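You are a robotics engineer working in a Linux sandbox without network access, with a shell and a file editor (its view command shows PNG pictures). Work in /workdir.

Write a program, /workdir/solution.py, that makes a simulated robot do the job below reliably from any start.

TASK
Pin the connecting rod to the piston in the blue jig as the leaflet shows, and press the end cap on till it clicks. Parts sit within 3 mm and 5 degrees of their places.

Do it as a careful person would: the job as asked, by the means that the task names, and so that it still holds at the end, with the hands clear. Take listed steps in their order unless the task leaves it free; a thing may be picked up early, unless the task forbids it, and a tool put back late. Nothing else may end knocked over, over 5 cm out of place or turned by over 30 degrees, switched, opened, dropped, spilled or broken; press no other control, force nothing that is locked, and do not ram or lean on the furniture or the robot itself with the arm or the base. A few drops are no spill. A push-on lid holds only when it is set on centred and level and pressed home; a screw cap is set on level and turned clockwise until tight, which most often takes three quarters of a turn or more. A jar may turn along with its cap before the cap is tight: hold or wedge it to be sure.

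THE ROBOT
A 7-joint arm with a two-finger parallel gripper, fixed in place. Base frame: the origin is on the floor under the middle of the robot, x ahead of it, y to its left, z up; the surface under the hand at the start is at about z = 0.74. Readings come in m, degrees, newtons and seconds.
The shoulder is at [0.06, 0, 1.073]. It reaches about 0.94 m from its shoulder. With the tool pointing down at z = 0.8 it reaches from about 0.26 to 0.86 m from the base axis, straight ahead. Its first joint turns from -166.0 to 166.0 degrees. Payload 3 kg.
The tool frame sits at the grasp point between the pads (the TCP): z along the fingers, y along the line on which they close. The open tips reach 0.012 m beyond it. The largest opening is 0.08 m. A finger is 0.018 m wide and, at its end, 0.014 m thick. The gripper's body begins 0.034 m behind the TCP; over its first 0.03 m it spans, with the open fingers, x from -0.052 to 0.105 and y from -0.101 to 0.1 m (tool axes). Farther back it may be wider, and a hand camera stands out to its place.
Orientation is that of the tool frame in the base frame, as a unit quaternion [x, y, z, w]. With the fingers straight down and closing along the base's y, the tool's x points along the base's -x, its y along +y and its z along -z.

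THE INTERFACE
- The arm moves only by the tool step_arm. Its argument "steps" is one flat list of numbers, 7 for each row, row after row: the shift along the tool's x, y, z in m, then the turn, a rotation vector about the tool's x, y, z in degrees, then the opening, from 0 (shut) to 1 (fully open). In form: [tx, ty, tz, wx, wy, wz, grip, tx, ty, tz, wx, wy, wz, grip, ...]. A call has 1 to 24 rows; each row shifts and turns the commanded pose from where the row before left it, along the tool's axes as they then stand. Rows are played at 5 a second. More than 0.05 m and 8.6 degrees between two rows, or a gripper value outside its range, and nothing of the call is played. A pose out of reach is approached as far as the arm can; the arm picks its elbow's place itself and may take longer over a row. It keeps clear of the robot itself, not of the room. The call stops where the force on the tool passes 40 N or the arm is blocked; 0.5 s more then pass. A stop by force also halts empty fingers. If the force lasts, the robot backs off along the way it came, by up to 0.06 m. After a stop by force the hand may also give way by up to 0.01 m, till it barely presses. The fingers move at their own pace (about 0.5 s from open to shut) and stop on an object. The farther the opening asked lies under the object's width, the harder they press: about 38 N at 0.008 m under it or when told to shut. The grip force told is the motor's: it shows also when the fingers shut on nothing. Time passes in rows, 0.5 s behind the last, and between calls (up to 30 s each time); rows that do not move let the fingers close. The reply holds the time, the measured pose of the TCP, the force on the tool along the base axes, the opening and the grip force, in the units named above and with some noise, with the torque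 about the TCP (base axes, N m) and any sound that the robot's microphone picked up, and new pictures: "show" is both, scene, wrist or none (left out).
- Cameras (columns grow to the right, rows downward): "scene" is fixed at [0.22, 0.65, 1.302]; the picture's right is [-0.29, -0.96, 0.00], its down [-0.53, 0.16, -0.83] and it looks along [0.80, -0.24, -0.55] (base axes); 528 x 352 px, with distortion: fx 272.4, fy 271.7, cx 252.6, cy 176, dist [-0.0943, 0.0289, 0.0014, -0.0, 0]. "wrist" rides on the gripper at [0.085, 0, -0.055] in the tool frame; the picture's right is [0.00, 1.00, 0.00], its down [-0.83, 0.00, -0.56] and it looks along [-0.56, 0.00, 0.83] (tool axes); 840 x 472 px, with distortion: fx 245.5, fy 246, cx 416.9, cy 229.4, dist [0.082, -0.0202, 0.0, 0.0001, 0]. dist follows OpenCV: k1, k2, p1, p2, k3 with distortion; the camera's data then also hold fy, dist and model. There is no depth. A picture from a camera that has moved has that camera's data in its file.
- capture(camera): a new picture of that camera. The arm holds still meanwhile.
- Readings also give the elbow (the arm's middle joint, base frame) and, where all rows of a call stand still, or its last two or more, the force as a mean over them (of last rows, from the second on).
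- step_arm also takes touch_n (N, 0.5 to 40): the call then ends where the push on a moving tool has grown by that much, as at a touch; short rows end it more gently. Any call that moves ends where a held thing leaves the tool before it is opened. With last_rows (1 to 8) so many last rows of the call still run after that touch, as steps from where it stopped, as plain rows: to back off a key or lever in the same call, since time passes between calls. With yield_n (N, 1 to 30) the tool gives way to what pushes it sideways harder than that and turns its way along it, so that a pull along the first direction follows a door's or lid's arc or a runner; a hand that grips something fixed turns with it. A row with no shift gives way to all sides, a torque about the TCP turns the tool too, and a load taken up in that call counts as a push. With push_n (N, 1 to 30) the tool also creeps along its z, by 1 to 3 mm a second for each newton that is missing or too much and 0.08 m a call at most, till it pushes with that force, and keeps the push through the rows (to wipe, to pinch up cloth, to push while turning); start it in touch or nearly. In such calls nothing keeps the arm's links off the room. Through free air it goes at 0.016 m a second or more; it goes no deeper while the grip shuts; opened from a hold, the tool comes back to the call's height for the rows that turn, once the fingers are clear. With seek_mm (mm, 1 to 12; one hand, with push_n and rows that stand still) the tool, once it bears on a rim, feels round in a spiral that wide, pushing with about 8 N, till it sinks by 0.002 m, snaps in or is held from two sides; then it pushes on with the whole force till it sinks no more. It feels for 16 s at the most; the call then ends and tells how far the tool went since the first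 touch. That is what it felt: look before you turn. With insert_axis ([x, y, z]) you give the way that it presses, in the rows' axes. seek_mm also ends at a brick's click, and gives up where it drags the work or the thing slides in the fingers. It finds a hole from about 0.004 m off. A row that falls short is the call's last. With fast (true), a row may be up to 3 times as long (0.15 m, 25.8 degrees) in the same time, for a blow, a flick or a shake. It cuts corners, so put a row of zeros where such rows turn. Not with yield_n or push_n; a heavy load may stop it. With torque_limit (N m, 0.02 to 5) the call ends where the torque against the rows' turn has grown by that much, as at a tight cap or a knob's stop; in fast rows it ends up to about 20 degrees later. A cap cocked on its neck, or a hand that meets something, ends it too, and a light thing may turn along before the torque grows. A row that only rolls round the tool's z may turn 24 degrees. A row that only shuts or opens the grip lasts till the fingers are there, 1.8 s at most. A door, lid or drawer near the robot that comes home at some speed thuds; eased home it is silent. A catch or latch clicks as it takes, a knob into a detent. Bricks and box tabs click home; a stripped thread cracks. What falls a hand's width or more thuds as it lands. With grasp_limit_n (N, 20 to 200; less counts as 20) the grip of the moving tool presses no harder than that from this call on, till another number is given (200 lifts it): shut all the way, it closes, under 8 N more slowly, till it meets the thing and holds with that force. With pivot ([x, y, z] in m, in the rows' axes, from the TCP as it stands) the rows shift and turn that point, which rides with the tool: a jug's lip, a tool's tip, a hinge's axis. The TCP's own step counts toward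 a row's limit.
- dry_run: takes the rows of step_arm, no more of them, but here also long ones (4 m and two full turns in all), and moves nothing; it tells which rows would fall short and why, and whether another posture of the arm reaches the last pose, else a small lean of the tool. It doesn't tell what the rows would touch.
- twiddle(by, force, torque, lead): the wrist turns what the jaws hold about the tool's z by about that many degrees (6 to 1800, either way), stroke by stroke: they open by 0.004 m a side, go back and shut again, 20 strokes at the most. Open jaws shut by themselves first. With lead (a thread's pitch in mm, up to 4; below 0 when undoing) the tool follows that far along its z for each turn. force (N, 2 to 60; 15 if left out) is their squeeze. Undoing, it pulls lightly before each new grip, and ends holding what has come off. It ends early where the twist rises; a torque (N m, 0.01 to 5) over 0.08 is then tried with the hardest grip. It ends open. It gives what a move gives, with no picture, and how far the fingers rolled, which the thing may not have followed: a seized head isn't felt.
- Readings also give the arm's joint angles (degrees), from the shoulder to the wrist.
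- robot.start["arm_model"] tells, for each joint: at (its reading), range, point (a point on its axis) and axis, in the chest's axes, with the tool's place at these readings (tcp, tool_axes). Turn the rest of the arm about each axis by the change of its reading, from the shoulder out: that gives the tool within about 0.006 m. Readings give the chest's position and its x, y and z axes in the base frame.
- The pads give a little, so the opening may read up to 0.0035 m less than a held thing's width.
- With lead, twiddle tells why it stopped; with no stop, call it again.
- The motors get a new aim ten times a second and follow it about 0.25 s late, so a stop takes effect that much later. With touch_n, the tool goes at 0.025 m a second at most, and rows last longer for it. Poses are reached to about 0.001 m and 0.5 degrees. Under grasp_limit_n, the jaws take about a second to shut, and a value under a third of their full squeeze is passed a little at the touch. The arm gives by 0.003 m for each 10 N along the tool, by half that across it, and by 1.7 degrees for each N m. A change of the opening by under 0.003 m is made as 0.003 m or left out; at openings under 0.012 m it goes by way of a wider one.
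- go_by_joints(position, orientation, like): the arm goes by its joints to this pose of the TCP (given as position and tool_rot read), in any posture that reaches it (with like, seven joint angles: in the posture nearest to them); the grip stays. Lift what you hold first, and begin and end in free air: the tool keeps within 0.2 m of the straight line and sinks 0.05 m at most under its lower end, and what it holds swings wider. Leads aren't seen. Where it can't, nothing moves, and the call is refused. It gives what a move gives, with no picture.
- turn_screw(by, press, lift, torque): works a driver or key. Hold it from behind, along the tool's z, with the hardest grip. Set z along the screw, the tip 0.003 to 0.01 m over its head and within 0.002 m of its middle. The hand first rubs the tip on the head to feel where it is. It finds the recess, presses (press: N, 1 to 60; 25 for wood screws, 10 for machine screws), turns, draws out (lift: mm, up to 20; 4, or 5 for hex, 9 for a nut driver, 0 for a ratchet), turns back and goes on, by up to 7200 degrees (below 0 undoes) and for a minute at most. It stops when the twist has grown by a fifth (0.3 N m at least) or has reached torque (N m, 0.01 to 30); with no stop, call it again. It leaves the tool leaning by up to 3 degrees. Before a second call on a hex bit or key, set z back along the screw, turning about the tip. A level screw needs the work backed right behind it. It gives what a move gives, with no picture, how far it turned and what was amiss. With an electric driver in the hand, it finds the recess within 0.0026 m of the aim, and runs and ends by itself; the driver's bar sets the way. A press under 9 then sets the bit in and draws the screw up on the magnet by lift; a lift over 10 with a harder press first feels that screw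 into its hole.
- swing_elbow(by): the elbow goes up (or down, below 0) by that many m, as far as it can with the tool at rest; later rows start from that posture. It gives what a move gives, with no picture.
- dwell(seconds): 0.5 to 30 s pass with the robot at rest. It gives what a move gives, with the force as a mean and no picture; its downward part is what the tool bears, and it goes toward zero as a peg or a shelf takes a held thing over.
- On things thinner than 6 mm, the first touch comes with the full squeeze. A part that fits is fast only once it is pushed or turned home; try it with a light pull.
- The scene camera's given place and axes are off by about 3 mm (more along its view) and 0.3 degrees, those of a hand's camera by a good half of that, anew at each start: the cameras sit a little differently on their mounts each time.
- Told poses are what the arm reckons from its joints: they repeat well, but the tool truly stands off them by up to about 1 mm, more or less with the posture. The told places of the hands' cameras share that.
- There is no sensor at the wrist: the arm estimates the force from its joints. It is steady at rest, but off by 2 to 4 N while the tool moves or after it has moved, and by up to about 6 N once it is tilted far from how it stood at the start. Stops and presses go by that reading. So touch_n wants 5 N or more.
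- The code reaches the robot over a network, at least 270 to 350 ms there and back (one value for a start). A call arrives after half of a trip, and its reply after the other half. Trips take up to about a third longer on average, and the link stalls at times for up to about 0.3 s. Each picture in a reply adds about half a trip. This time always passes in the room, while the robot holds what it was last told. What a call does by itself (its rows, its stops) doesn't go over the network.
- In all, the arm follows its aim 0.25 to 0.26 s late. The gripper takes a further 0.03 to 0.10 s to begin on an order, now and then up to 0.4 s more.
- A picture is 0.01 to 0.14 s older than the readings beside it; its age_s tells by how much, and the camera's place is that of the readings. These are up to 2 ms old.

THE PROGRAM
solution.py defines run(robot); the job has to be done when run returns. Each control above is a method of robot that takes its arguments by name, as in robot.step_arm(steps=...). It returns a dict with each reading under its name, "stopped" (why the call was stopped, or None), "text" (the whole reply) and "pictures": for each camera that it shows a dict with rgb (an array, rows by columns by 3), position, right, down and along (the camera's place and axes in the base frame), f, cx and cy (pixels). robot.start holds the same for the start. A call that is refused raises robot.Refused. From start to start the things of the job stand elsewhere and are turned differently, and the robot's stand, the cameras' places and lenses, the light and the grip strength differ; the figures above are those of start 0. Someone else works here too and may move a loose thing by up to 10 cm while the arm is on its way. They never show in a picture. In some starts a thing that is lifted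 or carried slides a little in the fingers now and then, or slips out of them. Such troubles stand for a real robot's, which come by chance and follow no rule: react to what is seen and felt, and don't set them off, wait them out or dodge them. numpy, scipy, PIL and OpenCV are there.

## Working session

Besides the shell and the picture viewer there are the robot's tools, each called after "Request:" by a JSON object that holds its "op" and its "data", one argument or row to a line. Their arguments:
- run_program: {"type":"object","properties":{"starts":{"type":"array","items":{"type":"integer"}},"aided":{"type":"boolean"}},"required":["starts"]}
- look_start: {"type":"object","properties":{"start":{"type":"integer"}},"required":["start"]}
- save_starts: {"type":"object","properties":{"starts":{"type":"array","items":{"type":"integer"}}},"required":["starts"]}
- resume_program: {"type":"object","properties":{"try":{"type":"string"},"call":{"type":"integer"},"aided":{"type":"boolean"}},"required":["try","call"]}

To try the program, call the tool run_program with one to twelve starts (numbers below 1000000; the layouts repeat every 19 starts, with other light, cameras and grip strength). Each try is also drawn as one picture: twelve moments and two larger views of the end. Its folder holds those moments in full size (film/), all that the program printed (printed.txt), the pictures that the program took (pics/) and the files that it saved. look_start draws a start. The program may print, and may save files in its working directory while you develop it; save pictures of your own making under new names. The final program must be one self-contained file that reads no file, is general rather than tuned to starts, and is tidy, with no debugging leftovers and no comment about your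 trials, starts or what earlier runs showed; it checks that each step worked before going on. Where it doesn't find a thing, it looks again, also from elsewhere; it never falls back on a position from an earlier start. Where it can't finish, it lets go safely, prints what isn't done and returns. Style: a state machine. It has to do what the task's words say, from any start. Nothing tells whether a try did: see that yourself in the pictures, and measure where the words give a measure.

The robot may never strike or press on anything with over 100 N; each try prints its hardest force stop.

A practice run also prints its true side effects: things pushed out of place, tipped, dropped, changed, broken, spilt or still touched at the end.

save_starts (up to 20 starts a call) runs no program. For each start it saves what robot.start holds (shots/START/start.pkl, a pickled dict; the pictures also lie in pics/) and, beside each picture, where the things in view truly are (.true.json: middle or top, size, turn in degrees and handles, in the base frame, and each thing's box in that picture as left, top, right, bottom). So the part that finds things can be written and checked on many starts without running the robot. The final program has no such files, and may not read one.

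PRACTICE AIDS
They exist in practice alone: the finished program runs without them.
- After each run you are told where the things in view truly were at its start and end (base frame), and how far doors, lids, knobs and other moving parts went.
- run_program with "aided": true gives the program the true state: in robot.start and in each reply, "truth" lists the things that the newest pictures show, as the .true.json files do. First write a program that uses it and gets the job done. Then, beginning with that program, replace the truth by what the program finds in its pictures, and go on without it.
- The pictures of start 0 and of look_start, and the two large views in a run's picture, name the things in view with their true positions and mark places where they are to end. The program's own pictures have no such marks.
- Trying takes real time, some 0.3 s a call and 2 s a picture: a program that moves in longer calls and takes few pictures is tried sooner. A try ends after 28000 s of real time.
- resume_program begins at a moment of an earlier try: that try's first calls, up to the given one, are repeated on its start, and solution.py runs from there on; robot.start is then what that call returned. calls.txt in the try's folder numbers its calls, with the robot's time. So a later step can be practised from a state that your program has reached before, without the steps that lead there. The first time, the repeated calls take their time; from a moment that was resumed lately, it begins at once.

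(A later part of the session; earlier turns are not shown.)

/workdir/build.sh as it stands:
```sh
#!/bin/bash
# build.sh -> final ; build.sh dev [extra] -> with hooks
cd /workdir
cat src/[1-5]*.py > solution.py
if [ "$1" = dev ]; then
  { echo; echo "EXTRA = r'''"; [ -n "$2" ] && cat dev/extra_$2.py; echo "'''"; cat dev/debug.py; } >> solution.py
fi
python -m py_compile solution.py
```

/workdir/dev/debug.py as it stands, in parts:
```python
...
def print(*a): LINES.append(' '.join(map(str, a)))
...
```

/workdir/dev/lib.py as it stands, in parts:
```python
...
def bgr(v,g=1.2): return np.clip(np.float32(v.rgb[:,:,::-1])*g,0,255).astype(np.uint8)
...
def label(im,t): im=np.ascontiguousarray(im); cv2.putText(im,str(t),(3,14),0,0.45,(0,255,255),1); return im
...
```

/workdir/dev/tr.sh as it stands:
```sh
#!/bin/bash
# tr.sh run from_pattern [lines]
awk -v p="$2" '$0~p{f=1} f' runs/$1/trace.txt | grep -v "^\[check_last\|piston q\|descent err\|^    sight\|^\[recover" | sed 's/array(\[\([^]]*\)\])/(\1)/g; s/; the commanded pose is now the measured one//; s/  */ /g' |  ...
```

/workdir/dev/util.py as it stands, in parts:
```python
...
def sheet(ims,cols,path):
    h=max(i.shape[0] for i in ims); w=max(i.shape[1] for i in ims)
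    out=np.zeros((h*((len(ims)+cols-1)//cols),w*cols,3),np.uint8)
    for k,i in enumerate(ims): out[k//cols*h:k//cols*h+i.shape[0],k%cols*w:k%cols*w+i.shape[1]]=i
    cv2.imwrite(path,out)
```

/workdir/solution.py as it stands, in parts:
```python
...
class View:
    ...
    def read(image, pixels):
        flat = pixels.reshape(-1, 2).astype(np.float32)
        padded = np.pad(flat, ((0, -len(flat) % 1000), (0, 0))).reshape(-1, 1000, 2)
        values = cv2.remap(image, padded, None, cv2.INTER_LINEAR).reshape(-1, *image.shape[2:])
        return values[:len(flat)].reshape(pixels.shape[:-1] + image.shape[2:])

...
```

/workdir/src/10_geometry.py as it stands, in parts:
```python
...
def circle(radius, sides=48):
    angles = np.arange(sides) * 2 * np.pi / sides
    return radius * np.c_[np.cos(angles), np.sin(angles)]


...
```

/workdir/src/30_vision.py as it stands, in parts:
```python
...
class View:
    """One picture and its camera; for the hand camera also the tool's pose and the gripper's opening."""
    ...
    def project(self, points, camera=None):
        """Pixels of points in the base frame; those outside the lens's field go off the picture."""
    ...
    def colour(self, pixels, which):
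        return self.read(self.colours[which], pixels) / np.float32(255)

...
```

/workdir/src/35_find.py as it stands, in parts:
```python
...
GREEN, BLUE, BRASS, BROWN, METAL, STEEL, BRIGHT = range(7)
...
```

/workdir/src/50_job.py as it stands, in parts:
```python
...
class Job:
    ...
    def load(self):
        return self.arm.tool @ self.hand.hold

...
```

```bash
cd /workdir && dev/tr.sh 038_start76 'DROPPED rod' 110 | grep -v "cpu\|route" | cut -c1-170
```

```text
DROPPED rod 51 of 55 at [-43.8 49.16 72.14]
lay_rod: dropped on purpose
[check_rod:rod] #233 t=475.9
 off seat [-40.51 23.11 -31.69 -0.23 -0.04 0.16] -> check_piston
[check_piston:rod] #237 t=481.8
 off seat [ 0.02 -0.33 0.24 -0.19 -0.73 0. ] -> locate
[locate:rod] #241 t=486.2
 recognise_again [(0.58, 0.56, 0. ), (0.77, 0.68, 0. ), (0.73, 0.55, 0. ), (0.25, 0.26, 0.1 ), (0.24, 0.25, 0.08)]
 leads [(550., 117., 746.)]
 rod [533.54 153.67 746.97] tilt 1.8 yaw 114 err [ 1.54 1.67 -1.03] 0
[locate:rod] #245 t=493.5
 recognise_again [(0.77, 1.15, 0.84), (0.77, 1.15, 0.84), (0.47, 0.72, 0.5 )]
 rod [533.54 153.62 747.9 ] tilt 0.2 yaw 114 err [ 1.54 1.62 -0.1 ] 0
[choose_grip:rod] #249 t=513.3
 move JIG open 38 w 16 pick yaw/lean -66 20 goal [636.01 177.35 794.83] -90 20
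[pick:rod] #251 t=513.3
[lift:rod] #258 t=532.8
 held #260 q 0.82 at [-37.19 -0.17 1.97] change [ 0.07 0.15 -0.67 -1.4 -0.23 -0.3 ] w 16.6
[lay_rod:rod] #260 t=534.6
 held #262 q 0.73 at [-36.6 -0.5 2.45] change [ 0.59 -0.33 0.48 2.04 2.51 0.64] w 16.6 | vs seat [-38.27 -0.26 18.91 2.24 -2.54 0.32]
 held #264 q 0.81 at [-36.87 -0.26 2.04] change [-0.27 0.24 -0.42 -1.48 -1.57 -0.26] w 16.6 | vs seat [-39.23 0.13 7.19 -1.73 1.74 -0.41]
 held #266 q 0.82 at [-36.85 -0.18 1.9 ] change [ 0.01 0.08 -0.13 -0.55 -0.23 -0.22] w 16.6 | vs seat [-38.93 -0.83 7.26 -1.09 0.04 0.12]
 held #268 q 0.83 at [-36.82 -0.14 1.86] change [ 0.03 0.04 -0.05 -0.18 -0.07 -0.08] w 16.6 | vs seat [-39.01 -0.06 6.8 -0.58 -0.02 0.12]
 #269 t=550.0 {'touch_n': 6} [0.6359, 0.1381, 0.7939] [-0.3, 1.2, -0.7] 0.0166 
 short -0.53
[slide_rod:rod] #269 t=550.0
 #271 t=553.4 {'touch_n': 8} STOP stopped in row 5: touch [0.6359, 0.1378, 0.7922] [-0.8, 1.2, 1.7] 0.0304 
 short -0.34
[check_rod:rod] #277 t=566.8
 off seat [ 0.24 0.03 0.08 1.03 -0.19 1.6 ] -> check_piston
[check_piston:rod] #281 t=573.5
 off seat [ 0.26 -0.4 0.07 -0.16 -0.9 -0.03] -> locate
[locate:rod] #285 t=578.0
 recognise_again [(0.76, 0.95, 0.76), (0.67, 0.61, 0. ), (0.62, 0.52, 0. ), (0.76, 0.95, 0.76), (0.77, 0.96, 0.77)]
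 rod [635.02 183.12 779.79] tilt 0.7 yaw 91 err [1.02 1.12 0.79] 0
[choose_grip:rod] #289 t=582.2
 move JIG open 38 w 16 pick yaw/lean -89 4 goal [635.95 178.03 793.07] -90 4
[pick:rod] #291 t=582.2
[lift:rod] #298 t=608.7
 held #301 q 0.71 at [-35.57 -0.03 10.74] change [ 0.64 -0. -0.3 -0.15 1.04 0.74] w 16.4 | vs seat [-39.54 -0.69 34.72 0.34 -0.08 0.74]
[lay_rod:rod] #301 t=613.5
 held #303 q 0.72 at [-35.56 -0.09 10.73] change [ 0.01 -0.06 -0.01 -0.15 -0.05 0.04] w 16.4 | vs seat [-39.57 -0.69 18.91 -0.36 0.14 0.18]
 held #305 q 0.8 at [-35.88 0.05 10.88] change [-0.32 0.14 0.15 0.98 -0.25 0.07] w 16.4 | vs seat [-39.42 -0.19 7.08 0.89 -0.01 0.2 ]
 held #307 q 0.79 at [-35.85 0.02 10.83] change [ 0.03 -0.03 -0.05 -0.01 0.02 0.02] w 16.4 | vs seat [-38.78 0.22 7.01 -0.09 -0.13 0.15]
 #308 t=623.1 {'touch_n': 6} [0.6351, 0.1383, 0.7936] [-0.9, 0.2, 1.9] 0.0164 
 short -0.04
[slide_rod:rod] #308 t=623.1
 #310 t=626.2 {'touch_n': 8} STOP stopped in row 5: touch [0.6353, 0.1384, 0.7907] [-1.6, 1.1, 1.2] 0.0302 
 short -0.24
[check_rod:rod] #316 t=639.4
 off seat [ 0.12 -0.09 -0.03 0.86 -0.28 1.71] -> check_piston
[check_piston:rod] #320 t=645.6
 off seat [ 0.16 -0.25 0.29 -0.2 -0.81 -0.01] -> locate
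[locate:rod] #324 t=650.1
 recognise_again [(0.75, 0.94, 0.75), (0.64, 0.46, 0. ), (0.58, 0.48, 0. ), (0.75, 0.94, 0.75), (0.76, 0.95, 0.76)]
 rod [634.71 183.36 780.49] tilt 1.1 yaw 92 err [0.71 1.36 1.49] 0
[choose_grip:rod] #328 t=654.4
 move JIG open 38 w 16 pick yaw/lean -88 4 goal [635.81 178.09 793.07] -90 4
[pick:rod] #330 t=654.4
[lift:rod] #337 t=678.6
 held #340 q 0.73 at [-36.08 0.05 11.2 ] change [-0.29 0.15 0.1 -0.45 0.73 0.23] w 16.4 | vs seat [-38.85 -0.21 35.29 0.31 -0.17 1.45]
[lay_rod:rod] #340 t=683.4
 held #342 q 0.72 at [-36.13 0.05 11.28] change [-0.05 0. 0.08 -0.12 -0.04 -0. ] w 16.4 | vs seat [-39.6 -0.81 18.8 -0.21 -0.09 0.07]
 held #344 q 0.73 at [-36.39 0.22 11.37] change [-0.26 0.17 0.09 0.8 -0.22 -0.01] w 16.4 | vs seat [-38.93 -0.77 7.28 0.58 0.13 0.14]
 held #346 q 0.76 at [-36.42 0.19 11.36] change [-0.03 -0.03 -0.02 0.08 -0.13 0.04] w 16.4 | vs seat [-38.78 -0.58 6.76 0.25 -0.01 0.61]
 held #348 q 0.79 at [-36.47 0.22 11.37] change [-0.05 0.03 0.01 0.03 -0.11 -0.03] w 16.4 | vs seat [-38.99 0.26 7.22 -0.12 -0.17 0.14]
 #349 t=696.0 {'touch_n': 6} [0.6352, 0.1389, 0.7947] [-1.3, 0.6, 0.9] 0.0164 
 short 0.08
[slide_rod:rod] #349 t=696.0
 #351 t=699.6 {'touch_n': 8} STOP stopped in row 6: touch [0.6353, 0.139, 0.7908] [-0.4, 0.8, 1.3] 0.0302 
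 short -0.92
[check_rod:rod] #357 t=713.5
 off seat [ 0.42 0.06 0.6 0.97 -0.48 1.09] -> locate
[locate:pin] #361 t=719.6
 recognise_again [(0.81, 1.11, 0.81), (0.81, 1.11, 0.81)]
 pin [726.04 266.74 758.45] tilt 0.3 yaw -6 err [1.04 0.74 0.45] 0
[choose_grip:pin] #365 t=725.2
 move JIG open 36 w 14 pick yaw/lean 60 0 goal [636.29 230.98 819.51] 90 0
[pick:pin] #366 t=725.2
[lift:pin] #373 t=739.7
 held #375 q 0.73 at [-0.94 0.02 16.61] change [ 0.06 -0.04 -0.05 0.01 0.22 -0. ] w 13.3
[insert_pin:pin] #375 t=741.5
DROPPED pin 6 of 12 at [ 60.99 -36.47 129.97]
insert_pin: dropped on purpose
[check_rod:pin] #380 t=752.1
 off seat [ 0.08 0.18 0.03 0.65 -0.26 0.87] -> locate
[locate:pin] #384 t=757.0
 recognise_again [( 0. , -0.12, 0. ), ( 0. , -0.15, 0. ), (0.33, 0.2 , 0. ), (0.13, 0.18, 0.13), (0.15, 0.25, 0.15)]
 leads [(738., 272., 748.)]
 pin [737.98 271.99 747.7 ] tilt 89.9 yaw 37 err [0.98 0.99 0.7 ] 90
[locate:pin] #388 t=761.4
 recognise_again [(0.67, 1.19, 0.94), (0.67, 1.19, 0.94)]
 pin [737.75 271.98 747.79] tilt 89.9 yaw 25 err [0.75 0.98 0.79] 90
[choose_grip:pin] #392 t=776.3
 move aside open 36 w 14 pick yaw/lean -155 0 goal [443.17 386.94 756.2 ] 135 0
[pick:pin] #394 t=776.3
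[lift:pin] #402 t=804.5
 held #404 q 0.77 at [5.53 0.12 8.89] change [-0.03 0.12 0.11 -0. 0.17 0.07] w 13.1
[set_aside:pin] #404 t=806.3
 held #406 q 0.72 at [5.44 0.13 8.92] change [-0.11 0.13 0.15 0. 0.15 0.04] w 13.1
```

```bash
cd /workdir && dev/tr.sh 038_start75 'DROPPED piston' 135 | grep -v "cpu\|route" | cut -c1-170
```

```text
DROPPED piston 9 of 13 at [ 52.52 0.3 100. ]
lay_piston: dropped on purpose
[check_piston:piston] #67 t=149.1
 off seat [ -0.15 0.06 -13.1 0.03 0.01 0.02] -> locate
[locate:piston] #71 t=153.0
 recognise_again [(0.34, 0.14, 0. ), (0.37, 0.29, 0. ), (0.27, 0.2 , 0. ), (0.3 , 0.27, 0. ), (0.26, 0.33, 0.26)]
 leads []
[locate:piston] #75 t=157.2
[survey:piston] #75 t=157.2
[find_parts:piston] #95 t=224.4
 leads [(588., 230., 796.)]
 leads [(744., 212., 747.)]
 leads [(481., 96., 744.)]
 leads [(417., 207., 757.)]
 piston [587.69 230.7 791.03] tilt 88.5 yaw 114 err [ 0.69 0.7 -0.97] 74
 rod [705.66 223.33 746.86] tilt 0.3 yaw 163 err [ 0.66 -0.67 -1.14] 0
 pin [416.78 207.06 757.38] tilt 0.1 yaw -2 err [-0.22 -0.94 -0.62] 0
 cap [481. 96.45 744.71] tilt 0.1 yaw 3 err [ 0. -0.55 -0.29] 0
[locate:piston] #95 t=224.4
 recognise_again [(0.38, 0.55, 0.38), (0.39, 0.29, 0. ), (0.37, 0.27, 0. ), (0.36, 0.43, 0.36), (0.34, 0.48, 0.34)]
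 leads []
[locate:piston] #99 t=259.9
[survey:piston] #99 t=259.9
[find_parts:piston] #119 t=319.9
 leads [(586., 228., 796.)]
 leads [(743., 211., 747.)]
 leads [(481., 96., 744.)]
 leads [(417., 207., 758.)]
 piston [586.73 229.33 791.66] tilt 105.8 yaw 47 err [-0.27 -0.67 -0.34] 74
 rod [705.37 223.13 747.32] tilt 0.0 yaw 163 err [ 0.37 -0.87 -0.68] 0
 pin [417.02 206.77 757.52] tilt 0.0 yaw 4 err [ 0.02 -1.23 -0.48] 0
 cap [481.01 96.29 744.51] tilt 0.0 yaw -3 err [ 0.01 -0.71 -0.49] 0
[locate:piston] #119 t=319.9
 recognise_again [(0.73, 1.01, 0.73), (0.37, 0.26, 0. ), (0.29, 0.25, 0. ), (0.45, 0.65, 0.45), (0.33, 0.36, 0. )]
 piston [586.8 229.58 791.13] tilt 105.8 yaw 47 err [-0.2 -0.42 -0.87] 74
[find_circlip:piston] #123 t=355.4
 circlip_sign -0.82
 piston [586.8 229.58 791.13] tilt 74.2 yaw 47 err [-0.2 -0.42 -0.87] 74
[choose_grip:piston] #126 t=379.8
 move JIG open 76 w 54 pick yaw/lean 63 52 goal [585.6 229.74 783.6 ] 90 22
[pick:piston] #127 t=379.8
[lift:piston] #135 t=398.9
 held #137 q 0.66 at [1.5 0.24 3.63] change [ 0.28 -0.2 -0.18 -0.57 0.07 -1.82] w 53.8 | vs seat [ -0.03 -0.78 50.57 11.13 73.98 -23.41]
[lay_piston:piston] #137 t=400.9
 held #139 q 0.79 at [2.24 0.24 6.15] SLID [ 0.75 0. 2.52 0.12 10.31 0.31] w 53.8 | vs seat [ 1.14 -0.25 29.98 -0.04 10.61 -0.48]
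 held #141 q 0.8 at [ 2.43 -0.03 6.08] change [ 0.18 -0.28 -0.07 0.22 0.15 0.12] w 53.8 | vs seat [-0.41 0.14 20.08 -0.18 -0.1 -0.08]
 held #143 q 0.8 at [ 2.41 -0.15 6.07] change [-0.01 -0.11 -0.01 0.28 -0.05 0.48] w 53.8 | vs seat [ 0.09 0.12 20.48 -0.16 -0.14 -0.64]
 #144 t=414.3 {'touch_n': 7} STOP stopped in row 8: touch [0.5847, 0.2276, 0.7981] [1.1, -1.2, 1.7] 0.0538 
 #145 t=416.0 {'touch_n': 7} STOP stopped in row 4: touch [0.5848, 0.2263, 0.7957] [0.4, -2.0, 0.5] 0.0538 
 #146 t=418.0 {'touch_n': 7} STOP stopped in row 5: touch [0.5856, 0.2267, 0.7909] [1.1, -1.7, -1.6] 0.0538 
 #147 t=419.5 {'touch_n': 7} STOP stopped in row 3: touch [0.5856, 0.2267, 0.7908] [0.4, -1.7, 0.7] 0.0538 
 #148 t=421.1 {'touch_n': 7} STOP stopped in row 3: touch [0.5856, 0.2267, 0.7907] [0.5, -1.8, 0.9] 0.0538 
 short 4.16
[check_piston:piston] #151 t=426.5
 #153 t=435.2 {'position': [0.48555481596212174, 0.18043712632608577, 1.0198572686894694], 'orientation': [-0.19907500794084138, 0.9799842555946263, 0.0, 0.0], 'like': [2
 off seat [ 0.96 -0.29 -1.6 1.69 -3.31 -0.11] -> locate
[locate:piston] #157 t=439.5
 recognise_again [(0.37, 0.42, 0.37), (0.32, 0.07, 0. ), (0.36, 0.28, 0. ), (0.73, 0.98, 0.73), (0.73, 0.98, 0.73)]
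 piston [585.4 230.28 787.11] tilt 10.3 yaw 90 err [ 0.4 -0.72 0.11] 10
[find_circlip:piston] #161 t=443.8
 circlip_sign -0.79
 piston [585.4 230.28 787.11] tilt 10.3 yaw 90 err [ 0.4 -0.72 0.11] 10
[choose_grip:piston] #163 t=459.5
 move JIG open 76 w 54 pick yaw/lean 90 8 goal [585.27 234.61 783.99] 90 2
[pick:piston] #164 t=459.5
[lift:piston] #171 t=472.4
 held #173 q 0.7 at [ 4.86 -0.04 4.64] change [-0.05 -0.06 0.22 -0.35 0.09 0. ] w 53.5 | vs seat [ -4.1 -0.52 41.03 -0.08 -10.24 -0.02]
[lay_piston:piston] #173 t=474.3
 held #175 q 0.68 at [ 4.79 -0.03 4.71] change [-0.07 0.01 0.08 0.04 0.04 0.25] w 53.5 | vs seat [-0.77 -0.38 32.2 0.04 0.01 -0.01]
 held #177 q 0.7 at [ 4.83 -0.03 4.7 ] change [ 0.04 0. -0.02 -0.02 0.01 -0.1 ] w 53.5 | vs seat [ 0.35 0.13 19.92 -0.38 -0.12 0.08]
 #178 t=483.8 {'touch_n': 7} STOP stopped in row 12: touch [0.5857, 0.2355, 0.7849] [0.0, 0.3, 0.6] 0.0535 
 short 0.63
[check_piston:piston] #181 t=489.2
 circlip_sign -0.62
 off seat [ 0.5 -0.47 0.69 -0.29 -0.66 0.28] -> locate
[locate:rod] #187 t=497.2
 recognise_again [(0.82, 1.22, 0.91), (0.82, 1.22, 0.91), (0.34, 0.59, 0.34)]
 rod [705.3 223.33 747.51] tilt 1.3 yaw 163 err [ 0.3 -0.67 -0.49] 0
[choose_grip:rod] #191 t=502.9
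 move JIG open 38 w 16 pick yaw/lean -17 0 goal [585.45 176.56 792.04] -90 1
[pick:rod] #192 t=502.9
[lift:rod] #199 t=519.8
 held #201 q 0.78 at [-35.1 -0.29 11.27] change [ 0.16 -0.15 0.01 0.35 0.03 -0. ] w 16.1
[lay_rod:rod] #201 t=521.7
DROPPED rod 15 of 17 at [-43.91 -0.21 70.11]
lay_rod: dropped on purpose
[check_rod:rod] #206 t=534.1
 off seat [-39.22 -0.95 -31.76 0.07 -0.09 0.18] -> check_piston
[check_piston:rod] #210 t=540.6
 off seat [ 0.38 -0.6 0.15 -0.21 -0.5 0.23] -> locate
[locate:rod] #214 t=545.3
 recognise_again [( 0. , -0.05, 0. ), (0.38, 0.24, 0. ), (0.36, 0.24, 0. ), (0.71, 1.06, 0.75), (0.29, 0.5 , 0.29)]
 rod [600.41 141.13 782.41] tilt 3.8 yaw 66 err [ 0.41 -0.87 -0.59] 5
[locate:rod] #218 t=552.1
 recognise_again [(0.69, 1.03, 0.73), (0.43, 0.42, 0. ), (0.44, 0.47, 0. ), (0.7 , 1.04, 0.73), (0.36, 0.61, 0.36)]
 rod [600.63 140.99 782.26] tilt 3.2 yaw 66 err [ 0.63 -1.01 -0.74] 5
[choose_grip:rod] #222 t=566.6
 move JIG open 38 w 16 pick yaw/lean 66 0 goal [584.64 177.03 792.02] 90 3
[pick:rod] #223 t=566.6
[lift:rod] #230 t=590.7
 held #233 q 0.73 at [35.19 0.08 13.35] change [ 0.53 -0.1 0.35 0.34 -0.06 -0.24] w 16.3 | vs seat [-39.23 0.66 36.66 3.16 -2.85 -23.66]
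[lay_rod:rod] #233 t=593.8
 held #235 q 0.68 at [35.2 0.06 13.18] change [ 0.01 -0.02 -0.18 -0.02 0.16 0.14] w 16.3 | vs seat [-39.55 0.15 18.61 0.09 -0.05 -0.19]
 held #237 q 0.7 at [35.24 0.14 13.2 ] change [ 0.04 0.07 0.03 -0.01 0.02 -0.03] w 16.3 | vs seat [-39.05 -0.11 7.59 -0.02 0.46 0.31]
 #238 t=602.0 {'touch_n': 6} [0.5843, 0.1388, 0.792] [0.8, 0.6, 2.4] 0.0163 
 short 0.74
[slide_rod:rod] #238 t=602.0
 #240 t=605.8 {'touch_n': 8} STOP stopped in row 2: touch [0.5842, 0.1388, 0.7912] [1.3, 0.4, 0.4] 0.0302 
 #243 t=611.0 {'touch_n': 12} STOP stopped in row 7: the held thing left the tool [0.5848, 0.1529, 0.7992] [1.0, 0.9, 0.6] 0.0 
slide_rod: the rod has slipped out
[check_rod:rod] #246 t=616.4
 off seat [-26.11 -0.22 0.01 1.23 -0.02 -1.37] -> check_piston
[check_piston:rod] #250 t=621.5
 off seat [ 0.21 -0.19 0.78 -0.25 -0.26 0.24] -> locate
[locate:rod] #254 t=626.2
 recognise_again [(0.74, 1.04, 0.74), (0.69, 0.66, 0. ), (0.48, 0.39, 0. ), (0.74, 1.04, 0.74), (0.45, 0.65, 0.45)]
 rod [586.47 154.38 779.37] tilt 1.3 yaw 88 err [ 0.47 -0.62 0.37] 0
[choose_grip:rod] #258 t=630.9
 move JIG open 38 w 16 pick yaw/lean -92 8 goal [584.87 176.22 793.18] -90 8
[pick:rod] #261 t=630.9
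[lift:rod] #268 t=655.9
 held #271 q 0.73 at [-35.79 0.06 8.57] change [-0.56 -0.01 0.32 -0.25 -0.5 -0.03] w 16.1 | vs seat [-40.16 0.02 34.68 0.51 -0.23 -1.47]
```

```bash
cd /workdir && cat > dev/x.py <<'E'
import pickle,glob,numpy as np
NM=['piston','connecting rod','piston pin','end cap','leaflet']; P=['piston','rod','pin','cap']
n=0
for f in sorted(glob.glob('runs/0[23]*/log.pkl')):
    L=pickle.load(open(f,'rb')); n+=1; last={}; out=[]; touched=set()
    for e in L:
        st,part=e['state'].split(':')
        for nm,p in zip(NM,P+['leaflet']):
            t=e['truth'].get(nm)
            if t is None: continue
            c=np.array(t['centre'])
            if nm in last and np.linalg.norm(c-last[nm])>0.004 and p not in touched: out.append(f"{p} {np.linalg.norm(c-last[nm])*1000:.0f}mm@{e['state']}#{e['n']}")
            last[nm]=c
        if e['load'] or st in('nudge',): touched.add(part)
        if st=='pick' and e is not L[-1] and L[L.index(e)-1]['state']==e['state']: touched.add(part)
    if out: print(f[5:-8],out[:4])
print(n)
E
sed -i "s/L\[L.index(e)-1\]/L[[x['n'] for x in L].index(e['n'])-1]/" dev/x.py; python dev/x.py
```

```text
020_start13 ['rod 59mm@check_piston:piston#54']
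020_start18 ['rod 82mm@check_piston:piston#55']
021_start8 ['rod 9mm@check_piston:rod#35', 'rod 10mm@check_piston:rod#50', 'rod 15mm@check_piston:rod#65', 'rod 12mm@check_piston:rod#80']
022_start8 ['rod 18mm@check_piston:rod#35', 'rod 16mm@check_piston:rod#50']
023_start8 ['rod 18mm@check_piston:rod#35']
024_start12 ['cap 77mm@locate:cap#244']
024_start9 ['rod 76mm@locate:rod#116']
025_start27 ['cap 30mm@find_circlip:piston#28']
026_start35 ['cap 70mm@check_piston:rod#147']
027_start37 ['rod 59mm@check_piston:piston#55']
027_start41 ['rod 92mm@locate:rod#56']
028_start42 ['rod 59mm@locate:piston#24']
028_start44 ['rod 74mm@locate:rod#57']
029_start48 ['rod 51mm@locate:rod#123']
029_start51 ['cap 88mm@locate:cap#115']
030_start54 ['rod 73mm@check_piston:piston#56']
030_start58 ['cap 87mm@locate:cap#118']
031_start61 ['rod 89mm@pick:piston#38']
031_start63 ['rod 59mm@locate:rod#81']
032_start60 ['cap 34mm@check_cap:cap#92']
033_start63 ['cap 33mm@check_cap:cap#46', 'cap 17mm@check_cap:cap#93']
035_start69 ['cap 85mm@pick:cap#360']
035_start71 ['rod 66mm@locate:rod#90']
037_start64 ['pin 11mm@check_rod:pin#41']
038_start74 ['cap 20mm@check_piston:piston#81', 'rod 77mm@locate:rod#144', 'pin 47mm@check_rod:rod#168', 'pin 15mm@check_rod:rod#192']
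038_start77 ['piston 59mm@survey:piston#16']
74
```

```bash
cd /workdir && ./build.sh && awk 'length>120 {print FILENAME": "FNR}' src/*.py; (python -m pyflakes solution.py 2>&1 || true) | head; python - <<'E'
import ast,re,collections
s=open('solution.py').read(); t=ast.parse(s)
names=[n.name for n in ast.walk(t) if isinstance(n,(ast.FunctionDef,ast.ClassDef))]+[x.id for n in t.body if isinstance(n,ast.Assign) for tg in n.targets for x in ast.walk(tg) if isinstance(x,ast.Name)]
print('unused:',[n for n in names if len(re.findall(r'\b'+n+r'\b',s))<2])
print(len(s.splitlines()),'lines'); print([l for l in s.splitlines() if re.search(r'open\(|pickle|truth|trial|debug',l)])
E
```

```text
python3.13: No module named pyflakes
unused: []
1876 lines
[]
```

Request:
{"op": "run_program", "data": {
  "starts": [100,101,102,103,104,105]
}}

```text
start 100: the program ran to its end; ended at 301 s after 154 calls; force stops 0; side effects: none; picture: runs/039_start100/film.png
truly, at the start (base frame, m): piston middle [0.738, 0.239, 0.765], turned -18.0 degrees; connecting rod middle [0.429, 0.115, 0.748], turned 142.0 degrees; piston pin middle [0.476, -0.001, 0.758], turned -50.0 degrees; end cap middle [0.415, -0.08, 0.745], turned 172.0 degrees
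truly, at the end (base frame, m): piston middle [0.586, 0.185, 0.78], turned -90.0 degrees; connecting rod middle [0.585, 0.132, 0.779], turned -90.0 degrees; end cap middle [0.586, 0.18, 0.802], turned -157.0 degrees; leaflet middle [0.884, 0.222, 0.873], turned -87.0 degrees
Done: the rod is pinned to the piston and the end cap is home.

start 101: the program ran to its end; ended at 315 s after 165 calls; force stops 0; side effects: none; picture: runs/039_start101/film.png
truly, at the start (base frame, m): piston middle [0.709, 0.147, 0.765], turned 4.0 degrees; connecting rod middle [0.388, -0.091, 0.748], turned -172.0 degrees; piston pin middle [0.679, 0.074, 0.758], turned -14.0 degrees; end cap middle [0.722, 0.018, 0.745], turned 133.0 degrees
truly, at the end (base frame, m): piston middle [0.586, 0.135, 0.78], turned -90.0 degrees; connecting rod middle [0.585, 0.082, 0.779], turned -90.0 degrees; end cap middle [0.586, 0.13, 0.803], turned -138.0 degrees; leaflet middle [0.899, 0.124, 0.873], turned -98.0 degrees
Done: the rod is pinned to the piston and the end cap is home.

start 102: the program ran to its end; ended at 337 s after 180 calls; force stops 0; side effects: none; picture: runs/039_start102/film.png
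truly, at the start (base frame, m): piston middle [0.797, 0.158, 0.765], turned -96.0 degrees; connecting rod middle [0.71, -0.133, 0.748], turned -46.0 degrees; piston pin middle [0.747, 0.015, 0.758], turned 22.0 degrees; end cap middle [0.454, 0.156, 0.745], turned 171.0 degrees
truly, at the end (base frame, m): piston middle [0.635, 0.235, 0.78], turned -90.0 degrees; connecting rod middle [0.635, 0.182, 0.779], turned -90.0 degrees; end cap middle [0.636, 0.23, 0.803], turned 169.0 degrees; leaflet middle [0.962, 0.208, 0.873], turned -89.0 degrees
set_cap: a move was cut short (stopped in row 5: the held thing left the tool; the commanded pose is now the measured one)
Done: the rod is pinned to the piston and the end cap is home.

start 103: the program ran to its end; ended at 573 s after 281 calls; force stops 0; side effects: none; picture: runs/039_start103/film.png
truly, at the start (base frame, m): piston middle [0.781, 0.096, 0.765], turned 49.0 degrees; connecting rod middle [0.854, -0.042, 0.748], turned -42.0 degrees; piston pin middle [0.768, 0.205, 0.758], turned -89.0 degrees; end cap middle [0.755, 0.129, 0.745], turned 155.0 degrees
truly, at the end (base frame, m): piston middle [0.685, 0.185, 0.78], turned -90.0 degrees; connecting rod middle [0.685, 0.132, 0.779], turned -90.0 degrees; end cap middle [0.685, 0.18, 0.802], turned -116.0 degrees; leaflet middle [1.031, 0.128, 0.873], turned -92.0 degrees
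lay_rod: a move was cut short (stopped in row 8: the held thing left the tool; the commanded pose is now the measured one)
lift: a move was cut short (stopped in row 5: the held thing left the tool; the commanded pose is now the measured one)
lay_rod: a move was cut short (stopped in row 4: the held thing left the tool; the commanded pose is now the measured one)
Done: the rod is pinned to the piston and the end cap is home.

start 104: the program ran to its end; ended at 402 s after 208 calls; force stops 0; side effects: none; picture: runs/039_start104/film.png
truly, at the start (base frame, m): piston middle [0.53, 0.153, 0.765], turned 68.0 degrees; connecting rod middle [0.741, 0.039, 0.748], turned -175.0 degrees; piston pin middle [0.754, 0.12, 0.758], turned 16.0 degrees; end cap middle [0.831, 0.306, 0.745], turned -117.0 degrees
truly, at the end (base frame, m): piston middle [0.636, 0.235, 0.78], turned -90.0 degrees; connecting rod middle [0.635, 0.182, 0.779], turned -90.0 degrees; end cap middle [0.636, 0.23, 0.802], turned -144.0 degrees; leaflet middle [0.969, 0.236, 0.873], turned -91.0 degrees
lift: a move was cut short (stopped in row 5: the held thing left the tool; the commanded pose is now the measured one)
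set_cap: a move was cut short (stopped in row 24: the held thing left the tool; the commanded pose is now the measured one)
Done: the rod is pinned to the piston and the end cap is home.

start 105: the program ran to its end; ended at 454 s after 219 calls; force stops 0; side effects: none; picture: runs/039_start105/film.png
truly, at the start (base frame, m): piston middle [0.022, 0.792, 0.767], turned 75.0 degrees; connecting rod middle [0.114, 0.75, 0.748], turned 51.0 degrees; piston pin middle [0.269, 0.695, 0.758], turned -98.0 degrees; end cap middle [0.407, 0.447, 0.745], turned -44.0 degrees
truly, at the end (base frame, m): piston middle [0.215, 0.635, 0.78], turned 0.0 degrees; connecting rod middle [0.268, 0.635, 0.779], turned 0.0 degrees; end cap middle [0.22, 0.635, 0.803], turned -14.0 degrees; leaflet middle [0.162, 0.968, 0.873], turned 0.0 degrees
Done: the rod is pinned to the piston and the end cap is home.
```

View /workdir/runs/039_start103/film.png

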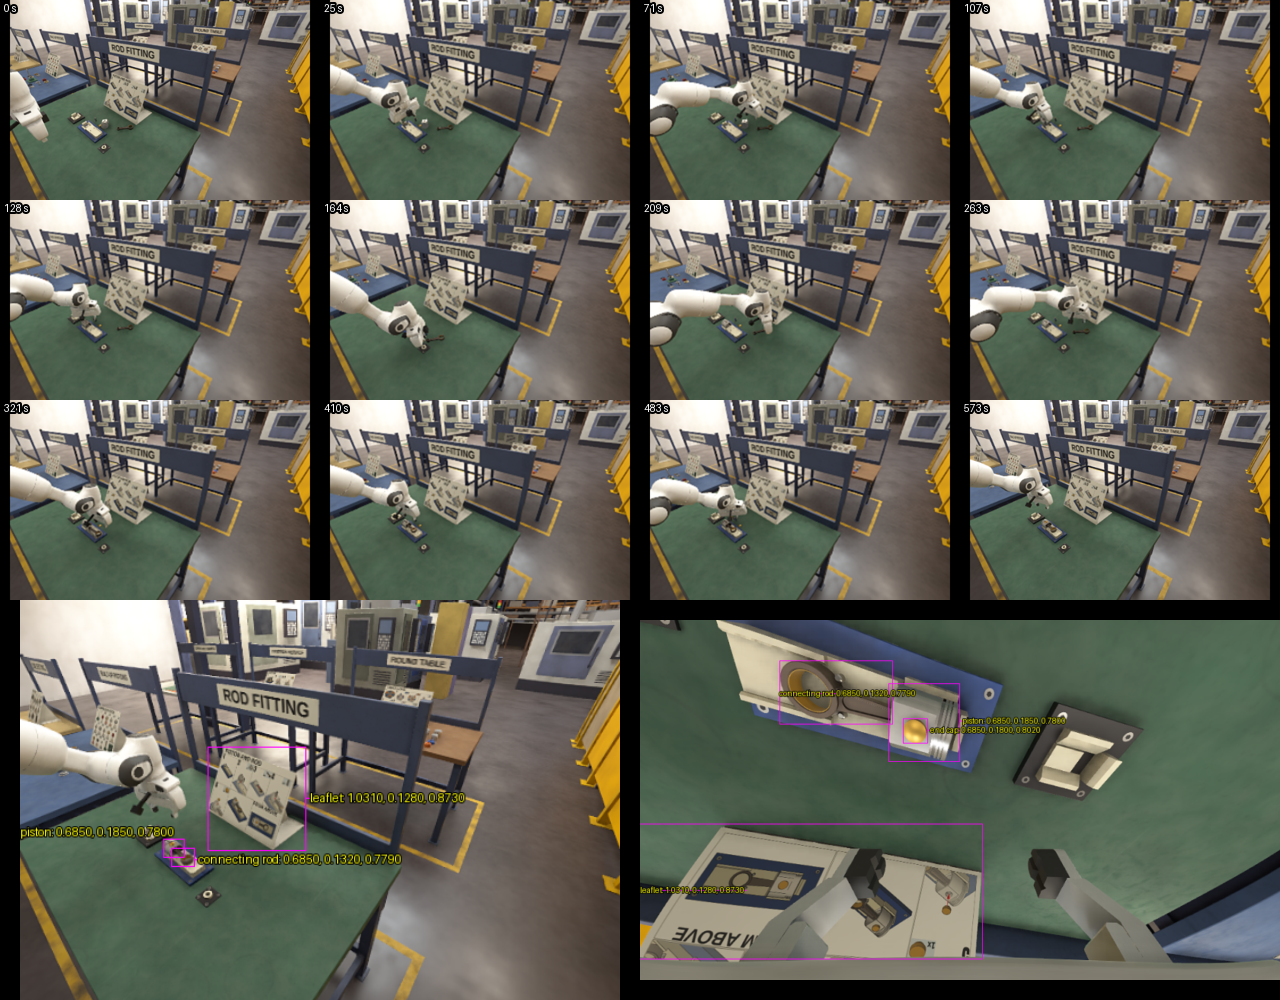

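```bash
cd /workdir && ls runs/039_start103/film | head -20; ls runs/039_start103/pics | tail -4; tail -12 runs/039_start103/calls.txt | cut -c1-200
```

```text
00_0s.png
01_25s.png
02_71s.png
03_107s.png
04_128s.png
05_164s.png
06_209s.png
07_263s.png
08_321s.png
09_410s.png
10_483s.png
11_573s.png
316_wrist.json
316_wrist.png
318_wrist.json
318_wrist.png
270 549.4 s step_arm
271 549.8 s capture
272 552.3 s step_arm
273 555.5 s step_arm
274 561.4 s step_arm
275 563.4 s step_arm
276 565.2 s step_arm
277 568.3 s step_arm
278 568.6 s capture
279 570.2 s step_arm
280 570.5 s capture
281 572.7 s step_arm
```

```bash
cd /workdir && cp solution.py dev/final_a.py
```

```text
(no output)
```

Request:
{"op": "run_program", "data": {
  "starts": [106,107,108,109,110,111]
}}

```text
start 106: the program ran to its end; ended at 642 s after 331 calls; force stops 0; side effects: none; picture: runs/040_start106/film.png
truly, at the start (base frame, m): piston middle [0.772, 0.266, 0.765], turned 24.0 degrees; connecting rod middle [0.704, 0.047, 0.748], turned -30.0 degrees; piston pin middle [0.46, -0.038, 0.758], turned 27.0 degrees; end cap middle [0.452, 0.189, 0.745], turned -35.0 degrees
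truly, at the end (base frame, m): piston middle [0.586, 0.235, 0.78], turned -90.0 degrees; connecting rod middle [0.585, 0.182, 0.779], turned -91.0 degrees; end cap middle [0.586, 0.23, 0.802], turned -44.0 degrees; leaflet middle [0.933, 0.203, 0.873], turned -91.0 degrees
lay_piston: a move was cut short (stopped in row 8: the held thing left the tool; the commanded pose is now the measured one)
lay_piston: a move was cut short (stopped in row 9: the held thing left the tool; the commanded pose is now the measured one)
set_aside: the piston has slipped out
lift: a move was cut short (stopped in row 5: the held thing left the tool; the commanded pose is now the measured one)
set_cap: a move was cut short (stopped in row 14: the held thing left the tool; the commanded pose is now the measured one)
Done: the rod is pinned to the piston and the end cap is home.

start 107: the program ran to its end; ended at 347 s after 165 calls; force stops 0; side effects: none; picture: runs/040_start107/film.png
truly, at the start (base frame, m): piston middle [0.514, 0.133, 0.772], turned -23.0 degrees; connecting rod middle [0.752, 0.031, 0.748], turned 60.0 degrees; piston pin middle [0.511, 0.009, 0.758], turned -165.0 degrees; end cap middle [0.485, -0.057, 0.745], turned -50.0 degrees; leaflet middle [0.917, 0.106, 0.873], turned -89.0 degrees
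truly, at the end (base frame, m): piston middle [0.586, 0.185, 0.78], turned -90.0 degrees; connecting rod middle [0.586, 0.131, 0.779], turned -90.0 degrees; end cap middle [0.585, 0.179, 0.803], turned -4.0 degrees; leaflet middle [0.917, 0.106, 0.873], turned -89.0 degrees
Done: the rod is pinned to the piston and the end cap is home.

start 108: the program ran to its end; ended at 310 s after 148 calls; force stops 0; side effects: none; picture: runs/040_start108/film.png
truly, at the start (base frame, m): piston middle [0.484, 0.171, 0.765], turned 144.0 degrees; connecting rod middle [0.715, 0.204, 0.748], turned -37.0 degrees; piston pin middle [0.485, -0.057, 0.758], turned -61.0 degrees; end cap middle [0.787, -0.083, 0.745], turned 90.0 degrees
truly, at the end (base frame, m): piston middle [0.585, 0.185, 0.78], turned -90.0 degrees; connecting rod middle [0.585, 0.132, 0.779], turned -90.0 degrees; end cap middle [0.585, 0.18, 0.803], turned 120.0 degrees; leaflet middle [0.894, 0.193, 0.873], turned -92.0 degrees
Done: the rod is pinned to the piston and the end cap is home.

start 109: the program ran to its end; ended at 322 s after 157 calls; force stops 0; side effects: none; picture: runs/040_start109/film.png
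truly, at the start (base frame, m): piston middle [0.531, 0.392, 0.765], turned 105.0 degrees; connecting rod middle [0.51, -0.115, 0.748], turned -32.0 degrees; piston pin middle [0.634, -0.152, 0.758], turned 179.0 degrees
truly, at the end (base frame, m): piston middle [0.635, 0.185, 0.78], turned -90.0 degrees; connecting rod middle [0.635, 0.132, 0.779], turned -90.0 degrees; end cap middle [0.635, 0.18, 0.802], turned -76.0 degrees; leaflet middle [0.967, 0.209, 0.873], turned -89.0 degrees
Done: the rod is pinned to the piston and the end cap is home.

start 110: the program ran to its end; ended at 325 s after 154 calls; force stops 0; side effects: none; picture: runs/040_start110/film.png
truly, at the start (base frame, m): piston middle [0.595, 0.357, 0.765], turned 179.0 degrees; connecting rod middle [0.795, 0.187, 0.748], turned 155.0 degrees; piston pin middle [0.532, 0.061, 0.758], turned -158.0 degrees; end cap middle [0.647, -0.191, 0.745], turned -25.0 degrees
truly, at the end (base frame, m): piston middle [0.685, 0.135, 0.78], turned -90.0 degrees; connecting rod middle [0.685, 0.082, 0.779], turned -90.0 degrees; end cap middle [0.685, 0.13, 0.802], turned 6.0 degrees; leaflet middle [1.002, 0.083, 0.873], turned -92.0 degrees
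Done: the rod is pinned to the piston and the end cap is home.

start 111: the program ran to its end; ended at 379 s after 183 calls; force stops 0; side effects: none; picture: runs/040_start111/film.png
truly, at the start (base frame, m): piston middle [0.487, 0.211, 0.765], turned -136.0 degrees; connecting rod middle [0.711, 0.193, 0.748], turned -151.0 degrees; piston pin middle [0.638, -0.055, 0.758], turned 59.0 degrees; end cap middle [0.68, 0.048, 0.745], turned 21.0 degrees
truly, at the end (base frame, m): piston middle [0.586, 0.185, 0.78], turned -90.0 degrees; connecting rod middle [0.585, 0.132, 0.779], turned -90.0 degrees; end cap middle [0.585, 0.18, 0.803], turned 95.0 degrees; leaflet middle [0.904, 0.199, 0.873], turned -93.0 degrees
set_cap: a move was cut short (stopped in row 7: the held thing left the tool; the commanded pose is now the measured one)
Done: the rod is pinned to the piston and the end cap is home.
```

Request:
{"op": "run_program", "data": {
  "starts": [112,113,114,115,116,117]
}}

```text
start 112: the program ran to its end; ended at 322 s after 154 calls; force stops 0; side effects: none; picture: runs/041_start112/film.png
truly, at the start (base frame, m): piston middle [0.712, 0.178, 0.765], turned 36.0 degrees; connecting rod middle [0.686, 0.006, 0.748], turned 100.0 degrees; piston pin middle [0.485, 0.083, 0.758], turned 137.0 degrees; end cap middle [0.498, 0.195, 0.745], turned -30.0 degrees; leaflet middle [0.86, 0.179, 0.873], turned -91.0 degrees
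truly, at the end (base frame, m): piston middle [0.586, 0.185, 0.78], turned -90.0 degrees; connecting rod middle [0.585, 0.132, 0.779], turned -90.0 degrees; end cap middle [0.586, 0.18, 0.802], turned -90.0 degrees; leaflet middle [0.86, 0.179, 0.873], turned -91.0 degrees
Done: the rod is pinned to the piston and the end cap is home.

start 113: the program ran to its end; ended at 304 s after 152 calls; force stops 0; side effects: none; picture: runs/041_start113/film.png
truly, at the start (base frame, m): piston middle [0.666, 0.084, 0.765], turned -87.0 degrees; connecting rod middle [0.705, 0.224, 0.748], turned -17.0 degrees; piston pin middle [0.417, 0.208, 0.758], turned -121.0 degrees; end cap middle [0.481, 0.097, 0.745], turned -60.0 degrees
truly, at the end (base frame, m): piston middle [0.586, 0.235, 0.78], turned -90.0 degrees; connecting rod middle [0.585, 0.182, 0.779], turned -90.0 degrees; end cap middle [0.585, 0.23, 0.803], turned -45.0 degrees; leaflet middle [0.89, 0.269, 0.873], turned -89.0 degrees
Done: the rod is pinned to the piston and the end cap is home.

start 114: the program ran to its end; ended at 528 s after 248 calls; force stops 0; side effects: none; picture: runs/041_start114/film.png
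truly, at the start (base frame, m): piston middle [0.784, 0.013, 0.765], turned -116.0 degrees; connecting rod middle [0.721, 0.332, 0.748], turned 179.0 degrees; piston pin middle [0.725, 0.266, 0.758], turned -45.0 degrees; end cap middle [0.574, 0.256, 0.745], turned 92.0 degrees; leaflet middle [0.906, 0.285, 0.873], turned -90.0 degrees
truly, at the end (base frame, m): piston middle [0.635, 0.235, 0.78], turned -90.0 degrees; connecting rod middle [0.635, 0.182, 0.779], turned -90.0 degrees; end cap middle [0.636, 0.23, 0.803], turned 2.0 degrees; leaflet middle [0.906, 0.285, 0.873], turned -90.0 degrees
Done: the rod is pinned to the piston and the end cap is home.

start 115: the program ran to its end; ended at 1315 s after 537 calls; force stops 0; side effects: none; picture: runs/041_start115/film.png
truly, at the start (base frame, m): piston middle [0.036, 0.62, 0.771], turned 81.0 degrees; connecting rod middle [0.201, 0.773, 0.748], turned 60.0 degrees; piston pin middle [0.072, 0.766, 0.758], turned -62.0 degrees; end cap middle [0.136, 0.563, 0.745], turned -89.0 degrees
truly, at the end (base frame, m): piston middle [-0.035, 0.685, 0.78], turned 0.0 degrees; connecting rod middle [0.018, 0.685, 0.779], turned 0.0 degrees; end cap middle [-0.03, 0.685, 0.803], turned -74.0 degrees; leaflet middle [0.07, 0.961, 0.873], turned 0.0 degrees
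lay_piston: a move was cut short (stopped in row 6: the held thing left the tool; the commanded pose is now the measured one)
insert_pin: a move was cut short (stopped in row 3: the held thing left the tool; the commanded pose is now the measured one)
insert_pin: a move was cut short (stopped in row 7: the held thing left the tool; the commanded pose is now the measured one)
set_aside: a move was cut short (stopped in row 13: the held thing left the tool; the commanded pose is now the measured one)
set_aside: a move was cut short (stopped in row 10: the held thing left the tool; the commanded pose is now the measured one)
Done: the rod is pinned to the piston and the end cap is home.

start 116: the program ran to its end; ended at 863 s after 390 calls; force stops 0; side effects: none; picture: runs/041_start116/film.png
truly, at the start (base frame, m): piston middle [0.739, 0.503, 0.765], turned -24.0 degrees; connecting rod middle [0.746, 0.226, 0.748], turned -85.0 degrees; piston pin middle [0.427, 0.056, 0.758], turned -147.0 degrees; end cap middle [0.455, 0.269, 0.745], turned 112.0 degrees
truly, at the end (base frame, m): piston middle [0.635, 0.285, 0.78], turned -90.0 degrees; connecting rod middle [0.635, 0.232, 0.779], turned -90.0 degrees; end cap middle [0.635, 0.28, 0.803], turned 100.0 degrees; leaflet middle [0.916, 0.271, 0.873], turned -96.0 degrees
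lift: a move was cut short (stopped in row 5: the held thing left the tool; the commanded pose is now the measured one)
lay_piston: a move was cut short (stopped in row 16: the held thing left the tool; the commanded pose is now the measured one)
lay_rod: a move was cut short (stopped in row 7: the held thing left the tool; the commanded pose is now the measured one)
insert_pin: a move was cut short (stopped in row 8: the held thing left the tool; the commanded pose is now the measured one)
insert_pin: a move was cut short (stopped in row 9: the held thing left the tool; the commanded pose is now the measured one)
lift: a move was cut short (stopped in row 5: the held thing left the tool; the commanded pose is now the measured one)
Done: the rod is pinned to the piston and the end cap is home.

start 117: the program ran to its end; ended at 333 s after 154 calls; force stops 0; side effects: none; picture: runs/041_start117/film.png
truly, at the start (base frame, m): piston middle [0.781, 0.231, 0.765], turned 43.0 degrees; connecting rod middle [0.735, -0.081, 0.748], turned 35.0 degrees; piston pin middle [0.507, 0.232, 0.758], turned -16.0 degrees; end cap middle [0.52, -0.054, 0.745], turned -79.0 degrees
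truly, at the end (base frame, m): piston middle [0.636, 0.185, 0.78], turned -90.0 degrees; connecting rod middle [0.635, 0.132, 0.779], turned -90.0 degrees; end cap middle [0.636, 0.18, 0.802], turned -48.0 degrees; leaflet middle [0.947, 0.119, 0.873], turned -94.0 degrees
Done: the rod is pinned to the piston and the end cap is home.
```

```bash
cd /workdir && cat runs/041_start117/pics/$(ls runs/041_start117/pics | grep wrist.json | tail -1) | head -c 600; cat > dev/verify.py <<'E'
exec(open('dev/lib.py').read())
import json
ends=dict(a.split('=') for a in sys.argv[1:]); ims=[]
for run,xy in ends.items():
    mouth=np.r_[np.array(xy.split(','),float)/1000,0.801]
    F=sorted(glob.glob(f'runs/{run}/pics/*_wrist.png'),key=lambda f:int(f.split('/')[-1].split('_')[0]))
    def view(f):
        j=json.load(open(f[:-3]+'json')); j=j.get('camera',j) if isinstance(j.get('camera'),dict) else j
        j.setdefault('f',j.get('fx')); return View(dict(j,rgb=cv2.imread(f)[:,:,::-1]))
    def crop(v,half):
        u,w=v.project(mouth).round().astype(int); im=cv2.copyMakeBorder(bgr(v),200,200,200,200,0)
        return cv2.resize(im[w+200-half:w+200+half,u+200-half:u+200+half],(200,200),interpolation=cv2.INTER_CUBIC)
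    last=view(F[-1]); before=None
    for f in F[::-1]:
        v=view(f); d=v.eye-mouth
        if np.linalg.norm(d)<0.14 and d[2]>0.105 and np.linalg.norm(d[:2])<0.08 and v.colour(v.project(mouth+np.c_[circle(0.008,12),np.zeros(12)]),BRASS).mean()<0.1: before=v; break
    ims+=[label(crop(before,45),run[4:]+' pin'),label(crop(last,80),'end')]
sheet(ims,6,'pics/a.png')
E
python dev/verify.py 039_start100=586,180 039_start101=586,130 039_start102=636,230 039_start103=685,180 039_start104=636,230 039_start105=220,635 040_start106=586,230 040_start107=585,179 040_start108=585,180 040_start109=635,180 040_start110=685,130 040_start111=585,180 041_start112=586,180 041_start113=585,230 041_start114=636,230 041_start115=-30,685 041_start116=635,280 041_start117=636,180
```

```text
{"position": [0.582, 0.1998, 0.9064], "right": [-0.297, 0.9549, -0.0023], "down": [0.7895, 0.2468, 0.562], "along": [0.5372, 0.1651, -0.8272], "f": 245.5, "cx": 416.9, "cy": 229.4, "fy": 246.0, "dist": [0.082, -0.0202, 0.0, 0.0001, 0], "model": "radial", "age_s": 0.038}
```

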